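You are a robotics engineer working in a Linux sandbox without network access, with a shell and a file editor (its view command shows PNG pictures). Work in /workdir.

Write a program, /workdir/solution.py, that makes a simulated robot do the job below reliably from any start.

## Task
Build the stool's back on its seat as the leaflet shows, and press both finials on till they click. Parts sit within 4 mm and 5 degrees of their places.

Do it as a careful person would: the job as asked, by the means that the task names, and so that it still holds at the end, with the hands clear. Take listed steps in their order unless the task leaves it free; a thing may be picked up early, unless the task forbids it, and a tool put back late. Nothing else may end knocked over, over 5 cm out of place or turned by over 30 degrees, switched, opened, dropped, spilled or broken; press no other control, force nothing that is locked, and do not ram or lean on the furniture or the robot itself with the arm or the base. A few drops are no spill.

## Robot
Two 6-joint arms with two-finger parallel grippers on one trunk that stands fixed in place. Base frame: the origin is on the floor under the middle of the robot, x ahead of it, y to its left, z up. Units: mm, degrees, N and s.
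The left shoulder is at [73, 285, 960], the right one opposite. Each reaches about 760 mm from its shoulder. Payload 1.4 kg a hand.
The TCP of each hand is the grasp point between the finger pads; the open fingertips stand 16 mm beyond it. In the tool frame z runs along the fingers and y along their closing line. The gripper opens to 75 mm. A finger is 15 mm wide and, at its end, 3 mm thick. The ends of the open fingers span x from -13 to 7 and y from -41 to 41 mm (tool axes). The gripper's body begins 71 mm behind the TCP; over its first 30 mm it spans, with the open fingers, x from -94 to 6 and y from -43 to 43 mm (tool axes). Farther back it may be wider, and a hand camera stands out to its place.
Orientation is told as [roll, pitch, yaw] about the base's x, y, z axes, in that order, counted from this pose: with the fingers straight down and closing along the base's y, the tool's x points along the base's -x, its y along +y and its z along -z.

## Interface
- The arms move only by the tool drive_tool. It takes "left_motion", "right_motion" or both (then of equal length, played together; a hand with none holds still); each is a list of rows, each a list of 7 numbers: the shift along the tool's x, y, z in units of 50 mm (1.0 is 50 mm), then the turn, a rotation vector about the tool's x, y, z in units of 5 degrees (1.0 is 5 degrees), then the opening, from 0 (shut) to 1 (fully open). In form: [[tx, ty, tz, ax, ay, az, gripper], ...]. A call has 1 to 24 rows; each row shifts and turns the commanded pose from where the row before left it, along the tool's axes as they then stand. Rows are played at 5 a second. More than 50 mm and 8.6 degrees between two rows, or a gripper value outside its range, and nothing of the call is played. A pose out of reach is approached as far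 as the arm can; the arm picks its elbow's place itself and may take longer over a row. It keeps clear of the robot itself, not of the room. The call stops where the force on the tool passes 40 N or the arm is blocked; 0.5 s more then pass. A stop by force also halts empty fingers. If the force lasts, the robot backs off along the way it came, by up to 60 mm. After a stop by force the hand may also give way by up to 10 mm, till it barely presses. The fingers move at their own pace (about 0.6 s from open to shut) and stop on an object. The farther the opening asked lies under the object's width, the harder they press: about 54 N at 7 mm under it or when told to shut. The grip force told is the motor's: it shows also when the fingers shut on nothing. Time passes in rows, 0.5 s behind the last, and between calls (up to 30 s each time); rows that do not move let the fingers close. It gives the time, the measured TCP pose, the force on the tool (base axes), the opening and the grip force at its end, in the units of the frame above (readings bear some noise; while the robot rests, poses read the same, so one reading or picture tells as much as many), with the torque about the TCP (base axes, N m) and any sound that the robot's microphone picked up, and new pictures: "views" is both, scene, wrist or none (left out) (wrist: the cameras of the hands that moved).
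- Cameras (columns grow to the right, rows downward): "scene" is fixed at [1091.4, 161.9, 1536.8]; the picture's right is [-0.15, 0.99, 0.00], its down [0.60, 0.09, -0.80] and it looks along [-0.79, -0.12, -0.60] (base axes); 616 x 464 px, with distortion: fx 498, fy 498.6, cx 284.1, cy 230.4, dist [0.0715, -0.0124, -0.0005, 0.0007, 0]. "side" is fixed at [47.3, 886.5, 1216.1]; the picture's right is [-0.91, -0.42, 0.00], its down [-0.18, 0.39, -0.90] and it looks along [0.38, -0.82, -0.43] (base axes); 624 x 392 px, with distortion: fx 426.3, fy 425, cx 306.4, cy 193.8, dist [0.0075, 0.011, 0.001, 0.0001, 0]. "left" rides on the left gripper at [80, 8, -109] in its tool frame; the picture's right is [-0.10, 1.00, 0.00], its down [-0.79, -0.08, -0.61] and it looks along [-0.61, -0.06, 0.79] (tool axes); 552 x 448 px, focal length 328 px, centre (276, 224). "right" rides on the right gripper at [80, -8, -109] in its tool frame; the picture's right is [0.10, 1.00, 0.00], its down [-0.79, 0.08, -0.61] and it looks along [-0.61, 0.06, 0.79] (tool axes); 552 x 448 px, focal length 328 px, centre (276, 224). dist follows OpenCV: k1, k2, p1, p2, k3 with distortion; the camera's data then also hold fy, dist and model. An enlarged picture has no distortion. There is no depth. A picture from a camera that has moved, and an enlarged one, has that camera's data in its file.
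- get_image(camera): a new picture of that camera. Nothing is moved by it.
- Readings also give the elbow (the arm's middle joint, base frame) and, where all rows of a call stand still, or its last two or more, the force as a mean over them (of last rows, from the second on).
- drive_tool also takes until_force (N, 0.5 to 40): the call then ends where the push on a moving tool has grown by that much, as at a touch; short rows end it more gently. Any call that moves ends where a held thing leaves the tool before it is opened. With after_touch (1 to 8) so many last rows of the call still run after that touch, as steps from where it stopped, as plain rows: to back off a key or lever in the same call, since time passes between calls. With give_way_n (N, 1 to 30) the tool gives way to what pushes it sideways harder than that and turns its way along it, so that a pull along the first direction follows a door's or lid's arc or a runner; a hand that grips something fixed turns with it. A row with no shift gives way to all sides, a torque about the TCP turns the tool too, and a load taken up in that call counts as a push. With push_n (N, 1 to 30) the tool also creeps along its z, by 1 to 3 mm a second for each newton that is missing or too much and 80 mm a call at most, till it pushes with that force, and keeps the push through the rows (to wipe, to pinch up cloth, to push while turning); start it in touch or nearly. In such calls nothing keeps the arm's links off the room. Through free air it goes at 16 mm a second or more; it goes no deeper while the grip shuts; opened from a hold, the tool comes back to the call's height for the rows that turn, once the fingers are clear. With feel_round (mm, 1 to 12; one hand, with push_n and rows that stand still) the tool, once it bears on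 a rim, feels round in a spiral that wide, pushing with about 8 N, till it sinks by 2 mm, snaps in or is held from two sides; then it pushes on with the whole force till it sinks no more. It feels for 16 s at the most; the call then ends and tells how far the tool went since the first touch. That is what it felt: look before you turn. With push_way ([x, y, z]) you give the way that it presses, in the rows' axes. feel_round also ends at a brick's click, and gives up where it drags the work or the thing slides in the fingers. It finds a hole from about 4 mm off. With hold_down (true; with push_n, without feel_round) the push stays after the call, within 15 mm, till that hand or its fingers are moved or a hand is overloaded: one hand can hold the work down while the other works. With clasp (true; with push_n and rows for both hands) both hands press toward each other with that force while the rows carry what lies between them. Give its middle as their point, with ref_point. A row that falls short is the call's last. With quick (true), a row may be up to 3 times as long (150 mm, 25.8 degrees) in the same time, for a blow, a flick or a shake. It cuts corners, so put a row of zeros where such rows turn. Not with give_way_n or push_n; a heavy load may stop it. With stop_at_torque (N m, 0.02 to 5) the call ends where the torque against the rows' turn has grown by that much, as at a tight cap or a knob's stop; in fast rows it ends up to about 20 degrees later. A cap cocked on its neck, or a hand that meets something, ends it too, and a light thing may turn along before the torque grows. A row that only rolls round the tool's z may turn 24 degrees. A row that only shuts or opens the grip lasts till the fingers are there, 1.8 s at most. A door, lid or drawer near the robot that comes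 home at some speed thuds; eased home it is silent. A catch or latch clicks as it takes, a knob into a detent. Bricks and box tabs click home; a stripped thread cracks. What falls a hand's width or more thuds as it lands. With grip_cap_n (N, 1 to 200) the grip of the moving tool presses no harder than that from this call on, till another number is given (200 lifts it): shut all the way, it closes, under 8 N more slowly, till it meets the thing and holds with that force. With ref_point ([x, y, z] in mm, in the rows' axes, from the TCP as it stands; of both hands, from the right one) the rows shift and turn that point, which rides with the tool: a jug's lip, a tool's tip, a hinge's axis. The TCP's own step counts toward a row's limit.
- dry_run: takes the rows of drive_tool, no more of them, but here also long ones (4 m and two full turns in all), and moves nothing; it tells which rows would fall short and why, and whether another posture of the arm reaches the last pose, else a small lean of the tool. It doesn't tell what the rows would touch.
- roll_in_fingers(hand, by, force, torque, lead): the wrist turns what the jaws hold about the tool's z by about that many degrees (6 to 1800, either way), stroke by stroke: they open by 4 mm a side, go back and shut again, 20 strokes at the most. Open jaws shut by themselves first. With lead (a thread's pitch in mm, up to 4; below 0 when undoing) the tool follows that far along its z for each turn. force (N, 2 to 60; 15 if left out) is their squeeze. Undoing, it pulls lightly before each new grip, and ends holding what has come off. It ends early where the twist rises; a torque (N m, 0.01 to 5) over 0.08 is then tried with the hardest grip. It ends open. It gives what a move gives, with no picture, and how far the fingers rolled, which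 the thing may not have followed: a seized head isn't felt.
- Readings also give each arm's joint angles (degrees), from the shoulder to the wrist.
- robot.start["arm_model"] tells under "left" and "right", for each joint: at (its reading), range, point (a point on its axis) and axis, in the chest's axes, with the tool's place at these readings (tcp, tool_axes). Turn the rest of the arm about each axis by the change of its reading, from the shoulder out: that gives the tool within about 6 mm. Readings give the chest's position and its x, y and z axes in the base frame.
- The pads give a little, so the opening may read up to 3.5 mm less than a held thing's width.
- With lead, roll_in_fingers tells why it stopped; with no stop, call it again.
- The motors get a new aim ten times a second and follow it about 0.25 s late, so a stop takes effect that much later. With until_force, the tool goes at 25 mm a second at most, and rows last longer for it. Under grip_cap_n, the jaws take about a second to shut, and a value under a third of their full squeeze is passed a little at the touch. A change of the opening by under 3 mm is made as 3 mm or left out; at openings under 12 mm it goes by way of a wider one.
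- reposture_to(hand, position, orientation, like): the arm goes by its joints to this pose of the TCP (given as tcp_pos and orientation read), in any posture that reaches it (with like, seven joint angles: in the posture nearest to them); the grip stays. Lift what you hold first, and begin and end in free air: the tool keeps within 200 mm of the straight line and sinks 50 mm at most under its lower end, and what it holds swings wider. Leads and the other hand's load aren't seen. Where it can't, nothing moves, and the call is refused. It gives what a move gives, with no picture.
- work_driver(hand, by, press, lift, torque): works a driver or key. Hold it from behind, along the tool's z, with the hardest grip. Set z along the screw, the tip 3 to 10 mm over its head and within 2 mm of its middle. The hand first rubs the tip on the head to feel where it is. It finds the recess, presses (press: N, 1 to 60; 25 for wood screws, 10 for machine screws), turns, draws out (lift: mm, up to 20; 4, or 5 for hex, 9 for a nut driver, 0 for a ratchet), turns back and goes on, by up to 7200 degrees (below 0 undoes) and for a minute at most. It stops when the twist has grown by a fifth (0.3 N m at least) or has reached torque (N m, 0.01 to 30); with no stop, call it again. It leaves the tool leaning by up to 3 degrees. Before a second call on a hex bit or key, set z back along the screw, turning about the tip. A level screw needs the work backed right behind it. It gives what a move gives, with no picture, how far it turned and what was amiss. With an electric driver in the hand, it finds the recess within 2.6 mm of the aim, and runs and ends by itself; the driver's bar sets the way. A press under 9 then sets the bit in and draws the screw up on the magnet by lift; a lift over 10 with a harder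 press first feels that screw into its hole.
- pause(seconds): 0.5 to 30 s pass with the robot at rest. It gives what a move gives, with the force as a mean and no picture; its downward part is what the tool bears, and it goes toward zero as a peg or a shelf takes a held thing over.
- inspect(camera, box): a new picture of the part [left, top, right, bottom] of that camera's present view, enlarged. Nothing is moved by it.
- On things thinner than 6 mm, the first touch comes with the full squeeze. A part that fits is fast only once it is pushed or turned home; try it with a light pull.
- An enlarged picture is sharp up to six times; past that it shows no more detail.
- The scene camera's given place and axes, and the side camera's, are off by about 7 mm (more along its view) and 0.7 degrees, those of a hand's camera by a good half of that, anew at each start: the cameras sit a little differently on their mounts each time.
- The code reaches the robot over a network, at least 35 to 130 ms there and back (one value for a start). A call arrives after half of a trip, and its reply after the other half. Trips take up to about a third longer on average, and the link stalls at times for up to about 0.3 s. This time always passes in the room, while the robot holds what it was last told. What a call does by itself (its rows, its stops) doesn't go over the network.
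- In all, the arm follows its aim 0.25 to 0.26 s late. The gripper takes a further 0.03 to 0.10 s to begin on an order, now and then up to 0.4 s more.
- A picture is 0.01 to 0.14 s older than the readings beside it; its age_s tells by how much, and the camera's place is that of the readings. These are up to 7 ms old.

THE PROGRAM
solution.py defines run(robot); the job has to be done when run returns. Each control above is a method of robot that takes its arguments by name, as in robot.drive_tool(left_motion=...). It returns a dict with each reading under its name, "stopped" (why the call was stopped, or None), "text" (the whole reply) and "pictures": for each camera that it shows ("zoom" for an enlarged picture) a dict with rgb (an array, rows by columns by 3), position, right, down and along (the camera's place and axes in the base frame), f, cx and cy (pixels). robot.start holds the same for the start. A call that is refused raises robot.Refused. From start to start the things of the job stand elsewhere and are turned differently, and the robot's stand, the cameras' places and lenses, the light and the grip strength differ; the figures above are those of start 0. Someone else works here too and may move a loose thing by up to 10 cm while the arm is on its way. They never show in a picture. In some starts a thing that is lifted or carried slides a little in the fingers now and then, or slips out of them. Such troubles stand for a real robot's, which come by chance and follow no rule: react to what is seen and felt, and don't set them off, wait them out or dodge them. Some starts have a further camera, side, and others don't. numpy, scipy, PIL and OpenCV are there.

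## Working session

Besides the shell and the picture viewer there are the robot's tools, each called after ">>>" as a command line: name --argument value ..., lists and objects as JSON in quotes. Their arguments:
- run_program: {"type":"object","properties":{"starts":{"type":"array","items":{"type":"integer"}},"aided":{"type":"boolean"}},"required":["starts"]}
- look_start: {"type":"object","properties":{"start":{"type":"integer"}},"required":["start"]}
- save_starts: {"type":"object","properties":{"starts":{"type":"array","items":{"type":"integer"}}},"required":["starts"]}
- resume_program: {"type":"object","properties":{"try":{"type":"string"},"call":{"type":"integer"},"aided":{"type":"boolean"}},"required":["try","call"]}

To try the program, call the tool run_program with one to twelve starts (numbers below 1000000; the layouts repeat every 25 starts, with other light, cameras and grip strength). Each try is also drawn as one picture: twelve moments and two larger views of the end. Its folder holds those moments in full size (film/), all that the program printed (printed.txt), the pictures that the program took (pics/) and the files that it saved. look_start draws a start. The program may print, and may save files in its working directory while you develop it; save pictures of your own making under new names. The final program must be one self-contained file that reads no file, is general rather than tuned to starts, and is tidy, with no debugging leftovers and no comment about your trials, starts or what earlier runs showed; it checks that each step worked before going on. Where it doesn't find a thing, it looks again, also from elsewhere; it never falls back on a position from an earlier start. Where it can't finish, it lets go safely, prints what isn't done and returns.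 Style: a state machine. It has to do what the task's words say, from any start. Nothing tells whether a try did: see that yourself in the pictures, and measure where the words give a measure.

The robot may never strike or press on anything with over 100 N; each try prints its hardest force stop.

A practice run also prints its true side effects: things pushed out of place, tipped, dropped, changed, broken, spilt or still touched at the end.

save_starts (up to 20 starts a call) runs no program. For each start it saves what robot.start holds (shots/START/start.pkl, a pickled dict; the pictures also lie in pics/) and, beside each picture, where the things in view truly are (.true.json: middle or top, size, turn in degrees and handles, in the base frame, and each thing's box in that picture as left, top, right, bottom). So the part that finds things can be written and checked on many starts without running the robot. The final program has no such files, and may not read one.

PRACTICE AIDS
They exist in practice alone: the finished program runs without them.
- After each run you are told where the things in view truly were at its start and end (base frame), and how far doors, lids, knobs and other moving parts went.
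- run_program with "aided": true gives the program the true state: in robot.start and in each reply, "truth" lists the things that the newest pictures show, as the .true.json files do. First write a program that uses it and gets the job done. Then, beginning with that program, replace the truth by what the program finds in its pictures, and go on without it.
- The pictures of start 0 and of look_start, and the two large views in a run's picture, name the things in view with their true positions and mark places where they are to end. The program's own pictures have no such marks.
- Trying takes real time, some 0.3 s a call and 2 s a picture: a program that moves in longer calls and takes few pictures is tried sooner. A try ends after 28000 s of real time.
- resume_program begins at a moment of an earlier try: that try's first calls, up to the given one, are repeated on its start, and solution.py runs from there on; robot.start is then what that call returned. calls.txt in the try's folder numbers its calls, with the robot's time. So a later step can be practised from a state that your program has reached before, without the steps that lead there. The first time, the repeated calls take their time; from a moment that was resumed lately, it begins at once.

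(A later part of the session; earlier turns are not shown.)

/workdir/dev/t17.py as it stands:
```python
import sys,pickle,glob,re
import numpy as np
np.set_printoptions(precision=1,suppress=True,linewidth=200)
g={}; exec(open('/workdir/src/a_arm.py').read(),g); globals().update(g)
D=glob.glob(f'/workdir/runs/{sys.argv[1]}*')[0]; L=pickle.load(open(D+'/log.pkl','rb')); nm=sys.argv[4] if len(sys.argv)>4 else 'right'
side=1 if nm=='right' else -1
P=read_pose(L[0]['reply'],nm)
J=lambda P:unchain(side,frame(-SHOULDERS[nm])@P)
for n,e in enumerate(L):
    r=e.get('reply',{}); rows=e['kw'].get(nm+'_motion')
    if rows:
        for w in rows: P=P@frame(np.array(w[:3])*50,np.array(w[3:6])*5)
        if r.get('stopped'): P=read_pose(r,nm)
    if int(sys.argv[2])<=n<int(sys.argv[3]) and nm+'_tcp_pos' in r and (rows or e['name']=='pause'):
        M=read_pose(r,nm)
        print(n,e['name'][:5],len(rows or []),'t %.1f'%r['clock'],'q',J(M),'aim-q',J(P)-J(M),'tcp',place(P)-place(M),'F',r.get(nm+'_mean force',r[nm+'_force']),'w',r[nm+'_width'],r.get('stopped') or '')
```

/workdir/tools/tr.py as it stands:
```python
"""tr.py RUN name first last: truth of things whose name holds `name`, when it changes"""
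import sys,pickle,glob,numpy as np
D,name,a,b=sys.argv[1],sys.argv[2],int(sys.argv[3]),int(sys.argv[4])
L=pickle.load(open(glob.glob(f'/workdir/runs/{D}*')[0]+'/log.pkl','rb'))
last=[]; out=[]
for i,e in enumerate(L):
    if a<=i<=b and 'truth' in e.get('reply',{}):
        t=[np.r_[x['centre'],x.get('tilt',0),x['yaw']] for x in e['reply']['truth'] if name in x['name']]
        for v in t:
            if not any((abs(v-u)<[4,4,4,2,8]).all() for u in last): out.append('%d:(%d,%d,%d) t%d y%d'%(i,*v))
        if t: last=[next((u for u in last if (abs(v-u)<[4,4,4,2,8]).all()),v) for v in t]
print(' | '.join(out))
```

```bash
cd /workdir && awk '/^TAKE.*spindle 4/{c++} c==1' runs/024_start109/trace.txt | head -44 | cut -c1-150; python tools/tr.py 024_start109 spindle 118 195 | tr '|' '\n' | awk -F'[(,)]' '$4>835 || NR>8' | tr '\n' '|' | cut -c1-1500; echo; python dev/t17.py 024_start5 157 175 left | cut -c1-210;  python tools/tr.py 024_start5 spindle 148 175 | cut -c200-900
```

```text
TAKE #122 t=278 right spindle no. 5 at [  45.8 -252.2   60.6] cost 6 tilt 54 head 0 -> spindle 4
   fit group #125 r [ 0.3 -2.5 -3.4] moved [ 3.3 -1.4 -1. ] lean 1.2@32 yaw 0.3 q 0.70
   fit spindle #125 r [  46.5 -256.4  -24.4] moved [-0.5 -1.6 -0.1] lean 1.3@30 yaw 0.3 q 0.78
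   approach right 2 miss [-1.2  0.1 -2.3] bias [-0.1 -0.4 -0.1 -0.1 -0.  -0.2]
FIT_IN #130 t=304 
   fit spindle #136 rl [134.6  20.1  32.4] moved [0.3 1.9 1.9] lean 0.8@-172 yaw 66.2 q 0.78
   approach right 2 miss [0.4 0.3 0.8] bias [ 0.   0.1 -0.2 -0.   0.2  0. ]
   fit spindle #140 rl [131.1  23.    5.9] moved [ 0.5 -0.4 -0.9] lean 0.7@-106 yaw 67.5 q 0.83
   sink: tcp off [ 6.2  6.4 18. ] turn [ 2.2 -2.1  0.3] F [-5.  -3.   5.8] w 16.5
   approach right 3 miss [-0.4 -0.8 -0.4] bias [ 0.1  0.2 -0.3 -0.   0.1  0.1]
   fit spindle #148 rl [126.5  14.7   6.8] moved [-0.1 -3.6  0.8] lean 3.4@45 yaw 67.4 q 0.75
   approach right 3 miss [ 0.7  0.1 -0.4] bias [ 0.2  0.2 -0.  -0.4 -0.2 -0.1]
   fit spindle #153 rl [130.9  21.9   5.3] moved [ 0.4  1.  -0.4] lean 1.3@74 yaw 67.3 q 0.73
   sink: tcp off [ 3.6  8.1 15. ] turn [ 2.3 -1.7  0.9] F [-0.2  0.8  4.6] w 16.5
   approach right 3 miss [-0.8  0.8 -0.2] bias [-0.   0.1 -0.1 -0.  -0.  -0.1]
   fit spindle #161 rl [127.1  21.7   6.5] moved [-0.4  0.   0.3] lean 1.1@31 yaw 67.5 q 0.49
   fit spindle #161 rl [120.3   6.8  11.4] moved [ 6.4 11.6 -0.8] lean 21.9@61 yaw 67.9 q 0.84
   approach right 3 miss [ 4.8  0.5 15.3] bias [ 0.1  1.5  0.4 -0.6 -0.2 -0.5]
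   fit spindle #166 rl [133.   22.7  25.1] moved [-4.1 -0.6  3.8] lean 2.6@-156 yaw 67.2 q 0.72
   approach right 3 miss [ 5.1  4.8 18.7] bias [ 0.2  1.5  0.7  0.3 -0.1 -1.2]
   fit spindle #171 rl [138.1  27.1  24.4] moved [ 2.2  0.1 -0.4] lean 2.8@-154 yaw 67.6 q 0.77
   approach right 3 miss [ 5.7  4.1 17.3] bias [ 0.1  1.5  0.9  1.4 -0.1 -0.4]
   fit spindle #176 rl [135.5  26.3  22.7] moved [-0.5 -0.4 -0.6] lean 2.5@-153 yaw 67.6 q 0.75
   approach right 3 miss [ 3.8  3.7 15.1] bias [ 0.1  1.5  1.2  1.5  0.2 -0.3]
   fit spindle #181 rl [134.4  26.7  21.7] moved [0.5 0.8 0.6] lean 1.7@-153 yaw 67.6 q 0.77
   approach right 3 miss [ 4.   2.9 15.5] bias [-0.   1.5  1.1  1.5  0.2 -0.4]
   fit spindle #186 rl [133.   27.3  21.5] moved [-0.7  1.8 -0. ] lean 1.3@-125 yaw 67.3 q 0.74
   approach right 3 miss [ 3.   3.9 15.6] bias [-0.3  1.5  0.9  1.5 -0.1 -0.7]
   fit spindle #191 rl [134.1  27.7  20.3] moved [ 0.3  1.3 -1.3] lean 2.1@-152 yaw 67.6 q 0.75
the spindle 4 does not go in
RECOVER #191 t=438 
FIT_IN #194 t=446 
the spindle cannot be put there as it is held
RECOVER #194 t=446 
SET_DOWN #197 t=452 
   release: off [ -8.6 -10.7   4.8] lean 93.0@0 yaw -156.8 F [3.1 2.4 5.5] w 15.7
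LOOK #206 t=476 
   fit spindle #214 ll [-130.1  -68.2   13.7] moved [ -6.6 -12.9   0.8] lean 93.0@0 yaw -179.9 q 0.86
   fit spindle #214 ll [ 29.2 -67.9   4.8] moved [-14.3 -14.    0.1] lean 87.5@-179 yaw -179.6 q 0.76
 130:(454,-151,872) t1 y-90 | 131:(536,119,880) t0 y-25 | 137:(532,121,858) t1 y-23 | 141:(539,133,850) t8 y-29 | 143:(532,126,849) t12 y-29 | 144:(535,126,857) t11 y-29 | 149:(536,128,856) t9 y-30 | 154:(537,142,846) t18 y-33 | 156:(530,134,846) t22 y-33 | 157:(533,136,854) t21 y-33 | 162:(533,125,871) t4 y-34 | 167:(537,123,871) t3 y-34 | 182:(532,125,869) t3 y-34 | 194:(526,121,877) t2 y-34|

157 drive 15 t 381.8 q [ 23.   16.1 144.2 -37.1  91.6  -7.3] aim-q [ 0.1  0.8  0.7 -1.3  0.2  0.4] tcp [-2.6  0.5 -5.1] F [0.69, 0.71, 3.07] w 15.7 
158 drive 15 t 385.4 q [ 22.8  15.7 144.  -36.7  90.8  -7.6] aim-q [ 0.3  1.1  0.9 -1.8  0.9  0.7] tcp [-2.7  0.8 -6.2] F [0.25, 0.51, 3.28] w 15.7 
161 drive 14 t 389.4 q [ 23.1  21.9 144.6 -47.6  91.3  -7.2] aim-q [0.2 1.7 1.  3.7 0.6 0.1] tcp [-19.9   9.  -28.3] F [-0.38, 0.03, 5.12] w 16.5 
162 drive 3 t 390.6 q [ 23.1  21.9 144.6 -47.5  91.3  -7.1] aim-q [ 0.1  1.7  1.   3.7  0.6 -0.1] tcp [-19.7   9.3 -28.1] F [-0.29, 0.29, 4.13] w 15.7 
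163 drive 11 t 393.3 q [ 23.1  14.1 143.7 -34.9  91.6  -7.2] aim-q [ 0.2 -1.2 -0.5  0.2  0.2 -0.1] tcp [ 4.6 -2.6 11.1] F [-0.05, 0.53, -4.05] w 15.4 
164 drive 13 t 396.5 q [ 23.2  15.9 143.8 -36.6  91.6  -7.4] aim-q [ 0.3  0.8  0.8 -1.3  0.6  0.8] tcp [-3.4  0.6 -5.9] F [0.4, 0.69, 2.64] w 15.4 
167 drive 18 t 402.0 q [ 23.7  29.6 155.1 -79.1  92.5  -7.1] aim-q [ 0.2  1.   0.7 -1.8  0.2  0.6] tcp [-3.2  0.4 -2.9] F [0.83, 1.28, 4.21] w 15.4 
168 drive 15 t 405.6 q [ 23.6  29.7 155.5 -80.1  92.1  -7.2] aim-q [ 0.2  1.   0.2 -1.1  0.3  0.6] tcp [-1.7 -0.3 -3.4] F [0.03, 1.14, 6.58] w 15.4 
169 drive 15 t 409.1 q [ 23.6  29.5 155.3 -79.5  92.1  -7.1] aim-q [ 0.2  1.1  0.1 -1.4  0.3  0.5] tcp [-1.1 -0.8 -2.9] F [-0.06, 0.98, 5.85] w 15.4 
172 drive 14 t 411.7 q [ 23.4  30.1 156.  -82.3  92.   -7.3] aim-q [0. 0. 0. 0. 0. 0.] tcp [0. 0. 0.] F [-2.7, 0.7, 6.5] w 16.5 stopped in row 8 (left hand): the force on the tool passed its limit at 48 N (the 
173 pause 0 t 413.3 q [ 23.4  30.1 156.  -82.5  91.9  -7.3] aim-q [ 0.  -0.  -0.   0.2  0.  -0. ] tcp [ 0.  -0.1 -0.2] F [-2.82, 0.81, 5.3] w 16.5 
174 drive 3 t 414.5 q [ 23.5  30.1 156.  -82.4  92.   -7.2] aim-q [-0.1 -0.  -0.   0.1 -0.1 -0.1] tcp [ 0.1  0.4 -0.2] F [-2.8, 1.31, 3.86] w 15.4 
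0 | 150:(434,147,870) t1 y-53 | 156:(434,152,851) t3 y-53 | 158:(435,152,855) t3 y-54 | 161:(455,144,846) t14 y-57 | 163:(443,149,862) t18 y-57 | 164:(444,148,855) t18 y-57 | 167:(438,150,853) t1 y-56 | 172:(436,150,857) t1 y-56 | 175:(439,149,906) t2 y-56
```

```bash
cd /workdir && wc -l src/*.py && cat src/a_arm.py
```

```text
   546 src/a_arm.py
   228 src/b_see.py
   378 src/c_parts.py
   161 src/d_bench.py
   126 src/dbg.py
   144 src/e_plan.py
   408 src/f_job.py
  1991 total
"""Builds the stool's back: six spindles, two posts, the rail and two finials.

Places are in the seat's frame (mm, degrees): the origin is the middle of the arc of holes, on the
seat's top, and x points to the arc's crown. The holes also serve as the pattern on which each arm
learns how far its readings are off. Parts are found by fitting their outlines to the pictures of
the two hand cameras.
"""

from collections import Counter
from contextlib import suppress
from functools import lru_cache
from itertools import product

import cv2
import numpy as np
from scipy.spatial.distance import cdist
from scipy.spatial.transform import Rotation


class Trouble(Exception):
    """A step did not work; the state machine decides what follows."""


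# ---------------------------------------------------------------------------------------- geometry

UP = np.array([0.0, 0.0, 1.0])
CHANCE = np.random.default_rng(1)


def norm(vectors):
    return np.linalg.norm(vectors, axis=-1)


def unit(vectors):
    return vectors / (norm(vectors)[..., None] + 1e-12)


def heading(degrees):
    angle = np.radians(degrees)
    return np.stack([np.cos(angle), np.sin(angle), 0 * angle], -1)


def bearing(vectors):
    return np.degrees(np.arctan2(vectors[..., 1], vectors[..., 0]))


def wrap(degrees):
    return (degrees + 180) % 360 - 180


def frame(origin=(0, 0, 0), turn=(0, 0, 0), axes=None):
    """4 x 4 poses from origins and either rotation vectors or axes (columns)."""
    if axes is None:
        turn = np.asarray(turn, float)
        axes = Rotation.from_rotvec(np.radians(turn.reshape(-1, 3))).as_matrix().reshape(turn.shape + (3,))
    origin = np.asarray(origin, float)
    pose = np.zeros(np.broadcast_shapes(origin.shape[:-1], axes.shape[:-2]) + (4, 4))
    pose[..., :3, :3], pose[..., :3, 3], pose[..., 3, 3] = axes, origin, 1
    return pose


def place(pose):
    return pose[..., :3, 3]


def turn_of(pose):
    return Rotation.from_matrix(pose[..., :3, :3]).as_rotvec(degrees=True)


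def inverse(pose):
    return np.linalg.inv(pose)


def apply(pose, points):
    return points @ np.swapaxes(pose[..., :3, :3], -1, -2) + place(pose)[..., None, :]


def at(pose, point):
    return pose[..., :3, :3] @ np.asarray(point, float) + place(pose)


def lean(pose):
    return np.degrees(np.arccos(np.clip(pose[..., 2, 2], -1, 1)))


def spun(yaw):
    return frame(turn=np.multiply.outer(yaw, UP))


def hand_pose(point, yaw, tilt):
    """The fingers point down, raised by tilt toward the heading yaw."""
    return frame(point) @ spun(yaw) @ frame(turn=np.multiply.outer(180 - np.asarray(tilt), [0, 1, 0]))


def moved_balls(pose, balls):
    """Balls are rows of x, y, z and radius."""
    centres = apply(pose, balls[:, :3])
    return np.concatenate([centres, np.broadcast_to(balls[:, 3:], centres.shape[:-1] + (1,))], -1)


# -------------------------------------------------------------------------------------------- arms

JOINT_LOW = np.array([-148.0, -88, 17, -88, 2, -118])
JOINT_HIGH = np.array([173.0, 118, 175, 88, 178, 118])
FRICTION = np.array([0.22, 1.25, 0.65, 0.75, 0.55, 0.55])  # how far a sliding joint trails its aim
LEAST_SLIDE = np.array([0.55, 0.8, 0.8, 0.8, 0.9, 0.9])   # a way that surely takes up a joint's play
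STIFFNESS = np.array([24.0, 24, 24, 3, 3, 3])              # N mm for a degree, a degree
FULL_OPENING = 75.0
BACK_OFF = 50.0                                            # how far from a grasp the hand takes its last look
TABLE = -28.0
FINGERTIP = np.array([6.0, 0.0, 15.5])                    # the corner that the hand's camera sees
SHOULDERS = {"left": np.array([60.0, 300, 960]), "right": np.array([60.0, -300, 960])}
PLINTH = np.array([[-200.0, -500, 812], [168, 500, 915]])  # the slab that both arms stand on
FIRST_LOOK = np.array([430.0, 50, 770])                   # the middle of the bench, in the base frame

# An arm's errors: joint zeros, its place, the camera's shift and turn, sag and play of the joints.
ZERO, SHIFT, LENS_SHIFT, LENS_TURN, SAG, PLAY = (slice(*ends) for ends in
                                                 [(0, 6), (6, 9), (9, 12), (12, 15), (15, 18), (18, 24)])
ERROR_SPREAD = np.r_[[2.0] * 6, [18.0] * 3, [4.0] * 3, [0.45] * 3, 0.6, 0.6, 0.3, [0.08] * 6]
VIEW_SPREAD = np.r_[[0.08] * 6, [0.4] * 3, np.zeros(15)]  # what changes from picture to picture
USUAL_PLAY = -np.array([0.1, 0.05, 0.0, 0.05, 0.1, 0.1])

FINGER_SHAPE = np.array([  # x, z and thickness, in the tool's frame
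    [3, 13, 4], [-3, 13, 4], [-9, 7, 4], [3, 2, 5], [-15, -3, 5], [2, -12, 7], [-10, -15, 7], [-24, -17, 7],
    [0, -28, 12], [-18, -32, 12], [-35, -32, 11], [-2, -45, 17], [-25, -50, 17], [-50, -50, 15],
    [-4, -61, 21], [-30, -62, 21], [-55, -62, 21], [-78, -63, 18]], float)
PALM_BALLS = np.array([[x, y, -87, 18] for x in (-78, -44, -10) for y in (-30, 0, 30)]
                      + [[-44, 0, -125, 32], [-44, 0, -160, 36]], float)
HAND = 2 * len(FINGER_SHAPE) + len(PALM_BALLS)  # the number of its balls without the camera
LINK_RADII = np.array([45.0, 45, 45, 42, 42, 42, 45, 36, 38])


def hand_balls(opening, lens=(80, 0, -109)):
    """The hand and its camera as balls in the tool's frame; the two fingers come first, row by row."""
    x, z, thickness = np.repeat(FINGER_SHAPE, 2, 0).T
    y = (opening + thickness) / 2 * np.tile([1, -1], len(FINGER_SHAPE))
    camera = np.add(lens, [3, 0, -4])
    stalk = [np.r_[camera + share * (np.array([-14, 0, -140]) - camera), 7] for share in (0.3, 0.55)]
    return np.vstack([np.c_[x, y, z, thickness / 2], PALM_BALLS, np.r_[camera, 17], *stalk])


def chain(side, joints):
    """The tool's pose and points along the arm, measured from the arm's foot."""
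    q = np.moveaxis(np.radians(joints), -1, 0)[..., None]
    out = heading(joints[..., 0] * side)
    across = np.cross(UP, out)

    def pitched(angle):
        return np.sin(angle) * out + np.cos(angle) * UP

    shoulder, forearm = 20 * out, pitched(q[1] + q[2])
    elbow = shoulder + 264 * pitched(q[1])
    wrist = elbow + 245 * forearm + 60 * pitched(q[1] + q[2] - np.pi / 2)
    pitch = q[1] + q[2] + q[3]
    under = pitched(pitch + np.pi / 2)
    z = np.sin(q[4]) * pitched(pitch) + side * np.cos(q[4]) * across
    x = np.cos(q[5]) * under + side * np.sin(q[5]) * np.cross(z, under)
    knuckle = wrist + 74 * pitched(pitch)
    links = [(shoulder + 2 * elbow) / 3, elbow, *(wrist - way * forearm for way in (190, 142, 95, 47, 0)),
             knuckle - 45 * under, knuckle - 72 * under]
    return frame(knuckle + 166.3 * z + 44 * x, axes=np.stack([x, np.cross(z, x), z], -1)), links


def unchain(side, pose):
    """Joint angles for poses measured from the arm's foot; NaN where they are out of reach."""
    x, z = pose[..., :3, 0], pose[..., :3, 2]
    knuckle = place(pose) - 166.3 * z - 44 * x
    out = heading(bearing(knuckle))
    pitch = np.arctan2((z * out).sum(-1), z[..., 2]) % (2 * np.pi)
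    reach = (knuckle * out).sum(-1) - 20 - 74 * np.sin(pitch)
    rise = knuckle[..., 2] - 74 * np.cos(pitch)
    forearm = np.hypot(245, 60)
    with np.errstate(invalid="ignore"):
        bend = np.arccos((reach ** 2 + rise ** 2 - 264 ** 2 - forearm ** 2) / (2 * 264 * forearm))
    lift = np.arctan2(reach, rise) - np.arctan2(forearm * np.sin(bend), 264 + forearm * np.cos(bend))
    elbow = bend + np.arctan2(60, 245)
    under = np.cos(pitch)[..., None] * out - np.sin(pitch)[..., None] * UP
    swivel = np.arccos(np.clip(side * (z * np.cross(UP, out)).sum(-1), -1, 1))
    roll = np.arctan2((x * np.cross(z, under)).sum(-1), (x * under).sum(-1))
    swing = np.radians(bearing(out))
    return np.degrees(np.stack([swing * side, lift, elbow, pitch - lift - elbow, swivel, roll * side], -1))


def room(joints):
    """Degrees left to the nearest joint limit; negative where the pose is out of reach."""
    return np.nan_to_num(np.minimum(joints - JOINT_LOW, JOINT_HIGH - joints).min(-1), nan=-99)


def weight_on(joints):
    """The share of their greatest load that the three pitching joints bear."""
    levers = np.sin(np.radians(np.cumsum(joints[..., 1:4], -1)))
    return levers @ np.array([[0.46, 0, 0], [0.4, 0.75, 0], [0.14, 0.25, 1]])


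def read_pose(reply, name):
    axes = Rotation.from_euler("xyz", reply[name + "_orientation"], degrees=True).as_matrix()
    return frame(reply[name + "_tcp_pos"], axes=axes * [-1, 1, -1])


def picture_pose(picture):
    axes = np.array([picture["right"], picture["down"], picture["along"]]).T
    return frame(picture["position"], axes=Rotation.from_matrix(axes).as_matrix())


class Arm:
    """One arm: what it reads, how far that is off, and its motions, which are planned in joint angles."""

    def __init__(self, robot, name):
        self.robot, self.name = robot, name
        self.side = 1 if name == "right" else -1
        self.mount = inverse(read_pose(robot.start, name)) @ picture_pose(robot.start["pictures"][name])
        self.expected = np.zeros(len(ERROR_SPREAD))
        self.expected[SHIFT], self.expected[PLAY] = SHOULDERS[name] - FIRST_LOOK, USUAL_PLAY
        self.spread = ERROR_SPREAD.copy()
        self.error, self.doubt = self.expected.copy(), np.diag(self.spread ** 2)
        self.sightings, self.white, self.learnt = [], np.ones(3), False
        self.play, self.bias = np.zeros(6), np.zeros(6)
        self.load, self.ahead = np.zeros((0, 4)), np.zeros((0, 6))  # balls in the hand; postures soon to be taken
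        self.joints, self.heard, self.touching = None, "", False
        self.shunned = []                                           # poses at which a grasp has failed
        self.read(robot.start)
        self.aim, self.opening = self.joints, min(self.width, FULL_OPENING)

    def read(self, reply):
        joints = self.joints_at(read_pose(reply, self.name))
        if np.isnan(joints).any():
            joints = np.delete(np.array(reply[self.name + "_joint angles"], float), 2)
        if self.joints is not None:
            self.play = np.clip(self.play + (joints - self.joints) / 0.15, -1, 1)
        self.joints, self.width, self.reply = joints, reply[self.name + "_width"], reply
        self.heard += str(reply.get("heard") or "")

    def joints_at(self, reading):
        return unchain(self.side, frame(-SHOULDERS[self.name]) @ reading)

    def true_joints(self, joints, play, error):
        sag = np.insert(weight_on(joints) * error[..., SAG], [0, 3, 3], 0, -1)
        return joints + error[..., ZERO] + sag + play * error[..., PLAY]

    def pose_at(self, joints, play=0, error=None):
        """The tool's true pose at these readings."""
        error = self.error if error is None else error
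        return frame(error[..., SHIFT]) @ chain(self.side, self.true_joints(joints, play, error))[0]

    def lens(self, error=None):
        """The camera's true pose on the tool."""
        error = self.error if error is None else error
        return frame(turn=error[..., LENS_TURN]) @ frame(error[..., LENS_SHIFT]) @ self.mount

    @property
    def pose(self):
        return self.pose_at(self.joints, self.play)

    @property
    def foot(self):
        return self.error[SHIFT]

    @property
    def gape(self):
        return max(self.opening, self.width)

    @property
    def empty(self):
        return self.width < 5

    def solve(self, pose):
        """The readings at which the tool truly has this pose."""
        true = unchain(self.side, frame(-self.foot) @ pose)
        first = true - self.error[ZERO]
        return first + true - self.true_joints(first, 0, self.error)

    def line(self, start, end, step=8.0):
        """Joint angles along a straight way between two poses."""
        turn = turn_of(end @ inverse(start))
        count = int(max(norm(place(end) - place(start)) / step, norm(turn) / 3)) + 2
        shares = np.linspace(0, 1, count)[:, None]
        axes = frame(turn=shares * turn)[:, :3, :3] @ start[:3, :3]
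        return self.solve(frame(place(start) + shares * (place(end) - place(start)), axes=axes))

    def balls(self, joints, opening=None, laden=True):
        """The hand (fingers first), what it holds and the arm, as balls."""
        hand = hand_balls(self.gape if opening is None else opening, place(self.lens()))
        hand = np.vstack([hand, self.load]) if laden else hand
        pose, links = chain(self.side, self.true_joints(joints, 0, self.error))
        links = np.insert(np.stack(links, -2), 3, LINK_RADII, -1)
        return np.concatenate([moved_balls(pose, hand), links], -2) + np.r_[self.foot, 0]

    def screen(self):
        """The hand as balls that cover all it hides from a camera."""
        balls = self.balls(self.joints, laden=False)
        balls[:2 * len(FINGER_SHAPE), 3] += 4
        return balls

    def play_rows(self, aims, **options):
        """Sends joint aims, one a row, as the tool's own steps."""
        aims = np.clip(aims, JOINT_LOW + 0.5, JOINT_HIGH - 0.5)
        for first in range(0, len(aims), 24):
            way = np.vstack([self.aim, aims[first:first + 24]])
            if not self.drive(way, **options):
                return
            was_touching, self.touching = self.touching, "leant on" in self.reply["text"]
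            if self.touching and not was_touching:
                self.drive(way[::-1])
                raise Trouble(f"the {self.name} arm has touched something")

    def drive(self, way, **options):
        """One call, from the present aim through further ones; False if it falls short."""
        poses = chain(self.side, way)[0]
        steps = inverse(poses[:-1]) @ poses[1:]
        rows = np.c_[place(steps) / 50, turn_of(steps) / 5, np.full(len(steps), self.opening / FULL_OPENING)]
        self.read(self.robot.drive_tool(**{self.name + "_motion": rows.tolist()}, **options))
        self.aim = way[-1]
        if self.reply["stopped"]:
            self.aim = self.joints
            raise Trouble(f"the {self.name} arm was stopped: {self.reply['stopped']}")
        if "out of reach" in self.reply["text"]:
            self.stand()
            return False
        return True

    def stand(self):
        """Makes the measured pose the commanded one; after a row has fallen short, the latter is not known."""
        position, orientation, joints = (self.reply[f"{self.name}_{key}"] for key in ("tcp_pos", "orientation", "joint angles"))
        self.aim = self.joints
        self.read(self.robot.reposture_to(hand=self.name, position=position, orientation=orientation, like=joints))

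    def paced(self, waypoints, speed):
        """Rows that pass the waypoints at up to speed (mm a row), easing in and out."""
        dense = np.vstack([np.linspace(a, b, 12) for a, b in zip(waypoints[:-1], waypoints[1:])])
        poses = chain(self.side, dense)[0]
        steps = inverse(poses[:-1]) @ poses[1:]
        way = np.r_[0, np.cumsum(np.maximum(norm(place(steps)), 5.5 * norm(turn_of(steps))) + 1e-6)]
        count = int(way[-1] / speed) + 3
        paces = np.minimum(1, np.minimum(np.arange(count) + 1, count - np.arange(count)) / 3)
        marks = np.cumsum(paces) / paces.sum() * way[-1]
        return np.stack([np.interp(marks, way, column) for column in dense.T], -1)

    def drag(self, way):
        return self.bias + FRICTION * np.clip(way / 0.4, -1, 1)

    def sweep(self, waypoints, speed=38):
        """A quick move through free air."""
        ways, self.bias = np.diff(np.vstack([self.joints, waypoints]), axis=0), 0.5 * self.bias
        rows = self.paced(np.vstack([self.aim, waypoints + self.bias + 0.6 * (self.drag(ways) - self.bias)]), speed)
        self.play_rows(rows)
        self.read(self.robot.pause(seconds=1.0))
        if abs(self.joints - waypoints[-1]).max() > 6:
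            self.stand()
            raise Trouble(f"the {self.name} arm has not arrived")

    def glide(self, path, speed=10, **options):
        """A slow move that keeps close to its path, because the joints' friction is allowed for."""
        if room(path).min() < 1:
            raise Trouble(f"the {self.name} arm cannot reach along the way")
        rows = self.paced(path, speed)
        ahead = np.vstack([rows[1:], rows[-1:]]) - np.vstack([path[:1], rows[:-1]])
        aims = rows + self.drag(ahead * len(rows) * 0.5)
        self.play_rows(np.vstack([self.paced(np.array([self.aim, aims[0]]), 30), aims[1:], aims[-1], aims[-1]]), **options)

    def glide_to(self, pose, speed=10, **options):
        self.glide(self.line(self.pose_at(self.joints), pose), speed, **options)

    def approach(self, pose, back, tolerance, points=((0, 0, 0),), tries=3):
        """Comes to a pose from the offset back with all joints sliding; again till the tool's points are in line."""
        goal, start, points = self.solve(pose), self.solve(frame(back) @ pose), np.array(points, float)
        if min(room(goal), room(start)) < 1:
            raise Trouble(f"the {self.name} arm cannot reach the place")
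        way = np.where(goal - start > -0.3, 1, -1) * np.maximum(abs(goal - start), LEAST_SLIDE)
        for _ in range(tries):
            run_up = goal - way + self.drag(-way)
            slide = np.linspace(goal - way, goal, 7) + self.drag(way)
            self.play_rows(np.vstack([self.paced(np.array([self.aim, run_up]), 20), run_up, slide, slide[[-1, -1]]]))
            self.bias = np.clip(self.bias + 0.5 * np.clip(goal - self.joints, -1.2, 1.2), -1.5, 1.5)
            misses = apply(self.pose_at(self.joints), points) - apply(pose, points)
            if norm(misses - 0.7 * np.outer(misses @ unit(back), unit(back))).max() < tolerance:
                break

    def shift(self, way, speed=10):
        self.glide_to(frame(way) @ self.pose_at(self.joints), speed)

    def leave(self, ways, speed):
        """Moves straight by the first of these ways that is within reach."""
        pose = self.pose_at(self.joints)
        paths = [self.line(pose, frame(way) @ pose) for way in ways]
        self.glide(next((path for path in paths if room(path).min() >= 1), paths[0]), speed)

    def rise(self, height):
        self.leave([height * UP, 0.6 * height * UP, 0.3 * height * UP], 7)

    def back_off(self):
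        self.leave([-BACK_OFF * self.pose[:3, 2], -0.6 * BACK_OFF * self.pose[:3, 2], BACK_OFF * UP], 12)

    def bend(self, joints, force):
        """How far the joints' aims must lie beyond these angles for the hand to push straight down with force."""
        heights = place(self.pose_at(joints + np.vstack([np.zeros(6), 0.1 * np.eye(6)])))[:, 2]
        return -force * (heights[1:] - heights[0]) / 0.1 / STIFFNESS

    def sink(self, pose, force, **options):
        """Lowers the hand to a pose against a drag that grows to force; unforeseen, that would bend it off its line."""
        path = self.line(self.pose_at(self.joints), pose, 3)
        self.glide(path + np.outer(np.linspace(-0.35, 1, len(path)).clip(0), self.bend(path[-1], force)), 5, **options)

    def lean_on(self, rest, force):
        """Pushes down with force on what the hand touches at the joint angles rest."""
        bend = self.bend(rest, force)
        self.play_rows(self.paced(np.array([self.aim, rest + bend + self.drag(bend)]), 6))

    def grip(self, opening):
        self.opening = opening
        self.play_rows(np.tile(self.aim, (3, 1)), grip_cap_n=200)


# ------------------------------------------------------------------------------------ free space

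def box(low, high, rounding=0.0):
    """An upright box between two corners, with rounded upright edges."""
    return np.array(low, np.float32), np.array(high, np.float32), rounding


def box_distance(points, boxes, reach=80.0):
    x, y, z = np.ascontiguousarray(points.reshape(-1, 3).T, np.float32)
    least = np.full(len(x), reach, np.float32)
    for low, high, rounding in boxes:
        near = np.flatnonzero((z < high[2] + reach) & (x > low[0] - reach) & (x < high[0] + reach)
                              & (y > low[1] - reach) & (y < high[1] + reach))
        along, across, rise = (np.maximum(low[k] - way[near], way[near] - high[k]) for k, way in enumerate((x, y, z)))
        least[near] = np.minimum(least[near], outside(outside(along + rounding, across + rounding) - rounding, rise))
    return least.reshape(points.shape[:-1])


def outside(a, b):
    """The distance from a corner, given the distances from its two faces."""
    return np.sqrt(np.maximum(a, 0) ** 2 + np.maximum(b, 0) ** 2) + np.minimum(np.maximum(a, b), 0)


def ball_distance(points, groups, reach=80.0):
    flat = points.reshape(-1, 3)
    x, y, z = np.ascontiguousarray(flat.T, np.float32)
    least = np.full(len(flat), reach)
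    for balls in groups:
        low, high = (balls[:, :3] - balls[:, 3:]).min(0) - reach, (balls[:, :3] + balls[:, 3:]).max(0) + reach
        near = np.flatnonzero((x > low[0]) & (x < high[0]) & (y > low[1]) & (y < high[1]) & (z > low[2]) & (z < high[2]))
        for some in np.array_split(near, len(near) // 30000 + 1):
            least[some] = np.minimum(least[some], (cdist(flat[some], balls[:, :3]) - balls[:, 3]).min(1))
    return least.reshape(points.shape[:-1])


class Space:
    """What stands in the arms' way, and ways round it."""

    MARGIN = 28.0

    def __init__(self, arms):
        self.arms, self.boxes, self.things = arms, {}, {}

    def supposing(self, things):
        """The same space with other things in it."""
        space = Space(self.arms)
        space.boxes, space.things = self.boxes, things
        return space

    def ground(self, points):
        """The height of the top on which something would lie at each point."""
        heights = np.full(points.shape[:-1], -np.inf)
        for low, high, rounding in self.boxes.values():
            if high[2] <= 0:
                over = box_distance(points * [1, 1, 0] + high * UP, [(low, high, rounding)]) <= 0
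                heights = np.where(over, np.maximum(heights, high[2]), heights)
        return heights

    def in_sight(self, eye, points, screens, ignore=()):
        """Whether nothing lies between the eye and each point; screens are further groups of balls."""
        ways = eye[..., None, :] - points
        marks = np.minimum(np.r_[2, 6, np.arange(11, 130, 5), np.arange(130, 400, 12)], norm(ways)[..., None] - 30)
        samples = points[..., None, :] + marks[..., None] * unit(ways)[..., None, :]
        boxes = [each for name, each in self.boxes.items() if not name.startswith("unseen")]
        things = [balls * [1, 1, 1, 0.8] for name, balls in self.things.items() if name not in ignore]
        return ((box_distance(samples, boxes, 1.0).min(-1) > -1)
                & (ball_distance(samples[..., 2:, :], screens + things, 1.0).min(-1) > 0))

    def gap(self, balls, ignore=()):
        """For each set of balls that lies on a top, its distance from what stands beside it."""
        things = [thing for name, thing in self.things.items() if name not in ignore]
        boxes = [each for name, each in self.boxes.items() if name not in ("table", "unseen left", "unseen right")]
        to_boxes = box_distance(balls[..., :3], boxes)
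        to_boxes[self.ground(balls[..., :3]) > TABLE] = np.inf
        return (np.minimum(to_boxes, ball_distance(balls[..., :3], things)) - balls[..., 3]).min(-1)

    def clearance(self, arm, joints, opening=None, ignore=(), laden=True):
        """For each set of joint angles, the gap between the arm and what is nearest."""
        balls = arm.balls(joints, opening, laden)
        plinth = box(*(arm.foot - SHOULDERS[arm.name] + PLINTH))
        column = box(arm.foot - [62, 62, 70], arm.foot + [62, 62, 70], 62)
        boxes = [plinth, column] + [each for name, each in self.boxes.items() if name not in ignore]
        groups = [other.balls(posture) + [0, 0, 0, 20] for other in self.arms
                  if other is not arm and other.name not in ignore for posture in (other.joints, *other.ahead)]
        groups += [thing for name, thing in self.things.items() if name not in ignore]
        to_boxes = box_distance(balls[..., :3], boxes) - balls[..., 3]
        to_boxes[..., :10] *= 3  # the fingertips may come close to a top
        as_read = apply(frame(arm.foot) @ chain(arm.side, joints)[0] @ inverse(arm.pose_at(joints)), balls[..., :HAND, :3])
        as_read = box_distance(as_read, [plinth]) - balls[..., :HAND, 3] - 12  # the robot's own guard goes by its readings
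        to_boxes[..., :HAND] = np.minimum(to_boxes[..., :HAND], as_read)
        return np.minimum(to_boxes, ball_distance(balls[..., :3], groups) - balls[..., 3]).min(-1)

    def route(self, arm, goal):
        """Waypoints to the goal: straight if that is clear, else the shortest clear detour."""
        ends = np.array([arm.joints, goal])
        poses, end_gaps = arm.pose_at(ends), self.clearance(arm, ends)

        def lack(vias):
            """The share of the wanted gap that is missing, row by row."""
            joints = arm.paced(np.vstack([ends[0], *vias, goal]), 22)
            from_ends = norm(place(arm.pose_at(joints))[:, None] - place(poses))
            need = np.minimum((end_gaps - 3 + 0.15 * from_ends).min(1), self.MARGIN)
            return ((need - self.clearance(arm, joints)) / np.maximum(need, 9)).clip(0)

        def length(vias):
            return (norm(np.diff(np.vstack([ends[0], *vias, goal]), axis=0) * [8, 8, 6, 3, 3, 1.5])).sum()

        detours = [np.zeros((0, 6))]
        for scale in (20, 40, 70, 100, 140, 180, 230):
            for _ in range(20):
                shifts = scale * (CHANCE.normal(size=(2, 3)) * 0.35 + UP * CHANCE.uniform(0, 1.4, (2, 1)))
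                shifts += unit(arm.foot - place(poses)) * scale * CHANCE.uniform(-0.3, 1.2, (2, 1))
                vias = arm.solve(frame(shifts) @ poses)
                vias = vias[(room(vias) > 4) & (CHANCE.random(2) < 0.85)]
                detours += [vias] if len(vias) else []

        def trials():
            """Ever longer detours, then small changes to the best one."""
            yield from sorted(detours, key=length)
            for _ in range(300):
                way, leg = np.vstack([ends[0], best, goal]), CHANCE.integers(len(best) + 1)
                vias = np.insert(best, leg, way[leg:leg + 2].mean(0), 0) if len(best) < 4 else best.copy()
                vias[min(leg, len(vias) - 1)] += CHANCE.normal(size=6) * CHANCE.uniform(1, 14)
                if least.max() > 0.2 and room(vias).min() > 4:
                    yield vias

        best, least = None, np.array([np.inf])
        for vias in trials():
            best, least = min((best, least), (vias, lack(vias)), key=lambda pair: norm(pair[1]))
            if not least.any():
                break
        if least.max() > 0.4:
            raise Trouble(f"the {arm.name} arm finds no clear way")
        return np.vstack([best, goal])
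```

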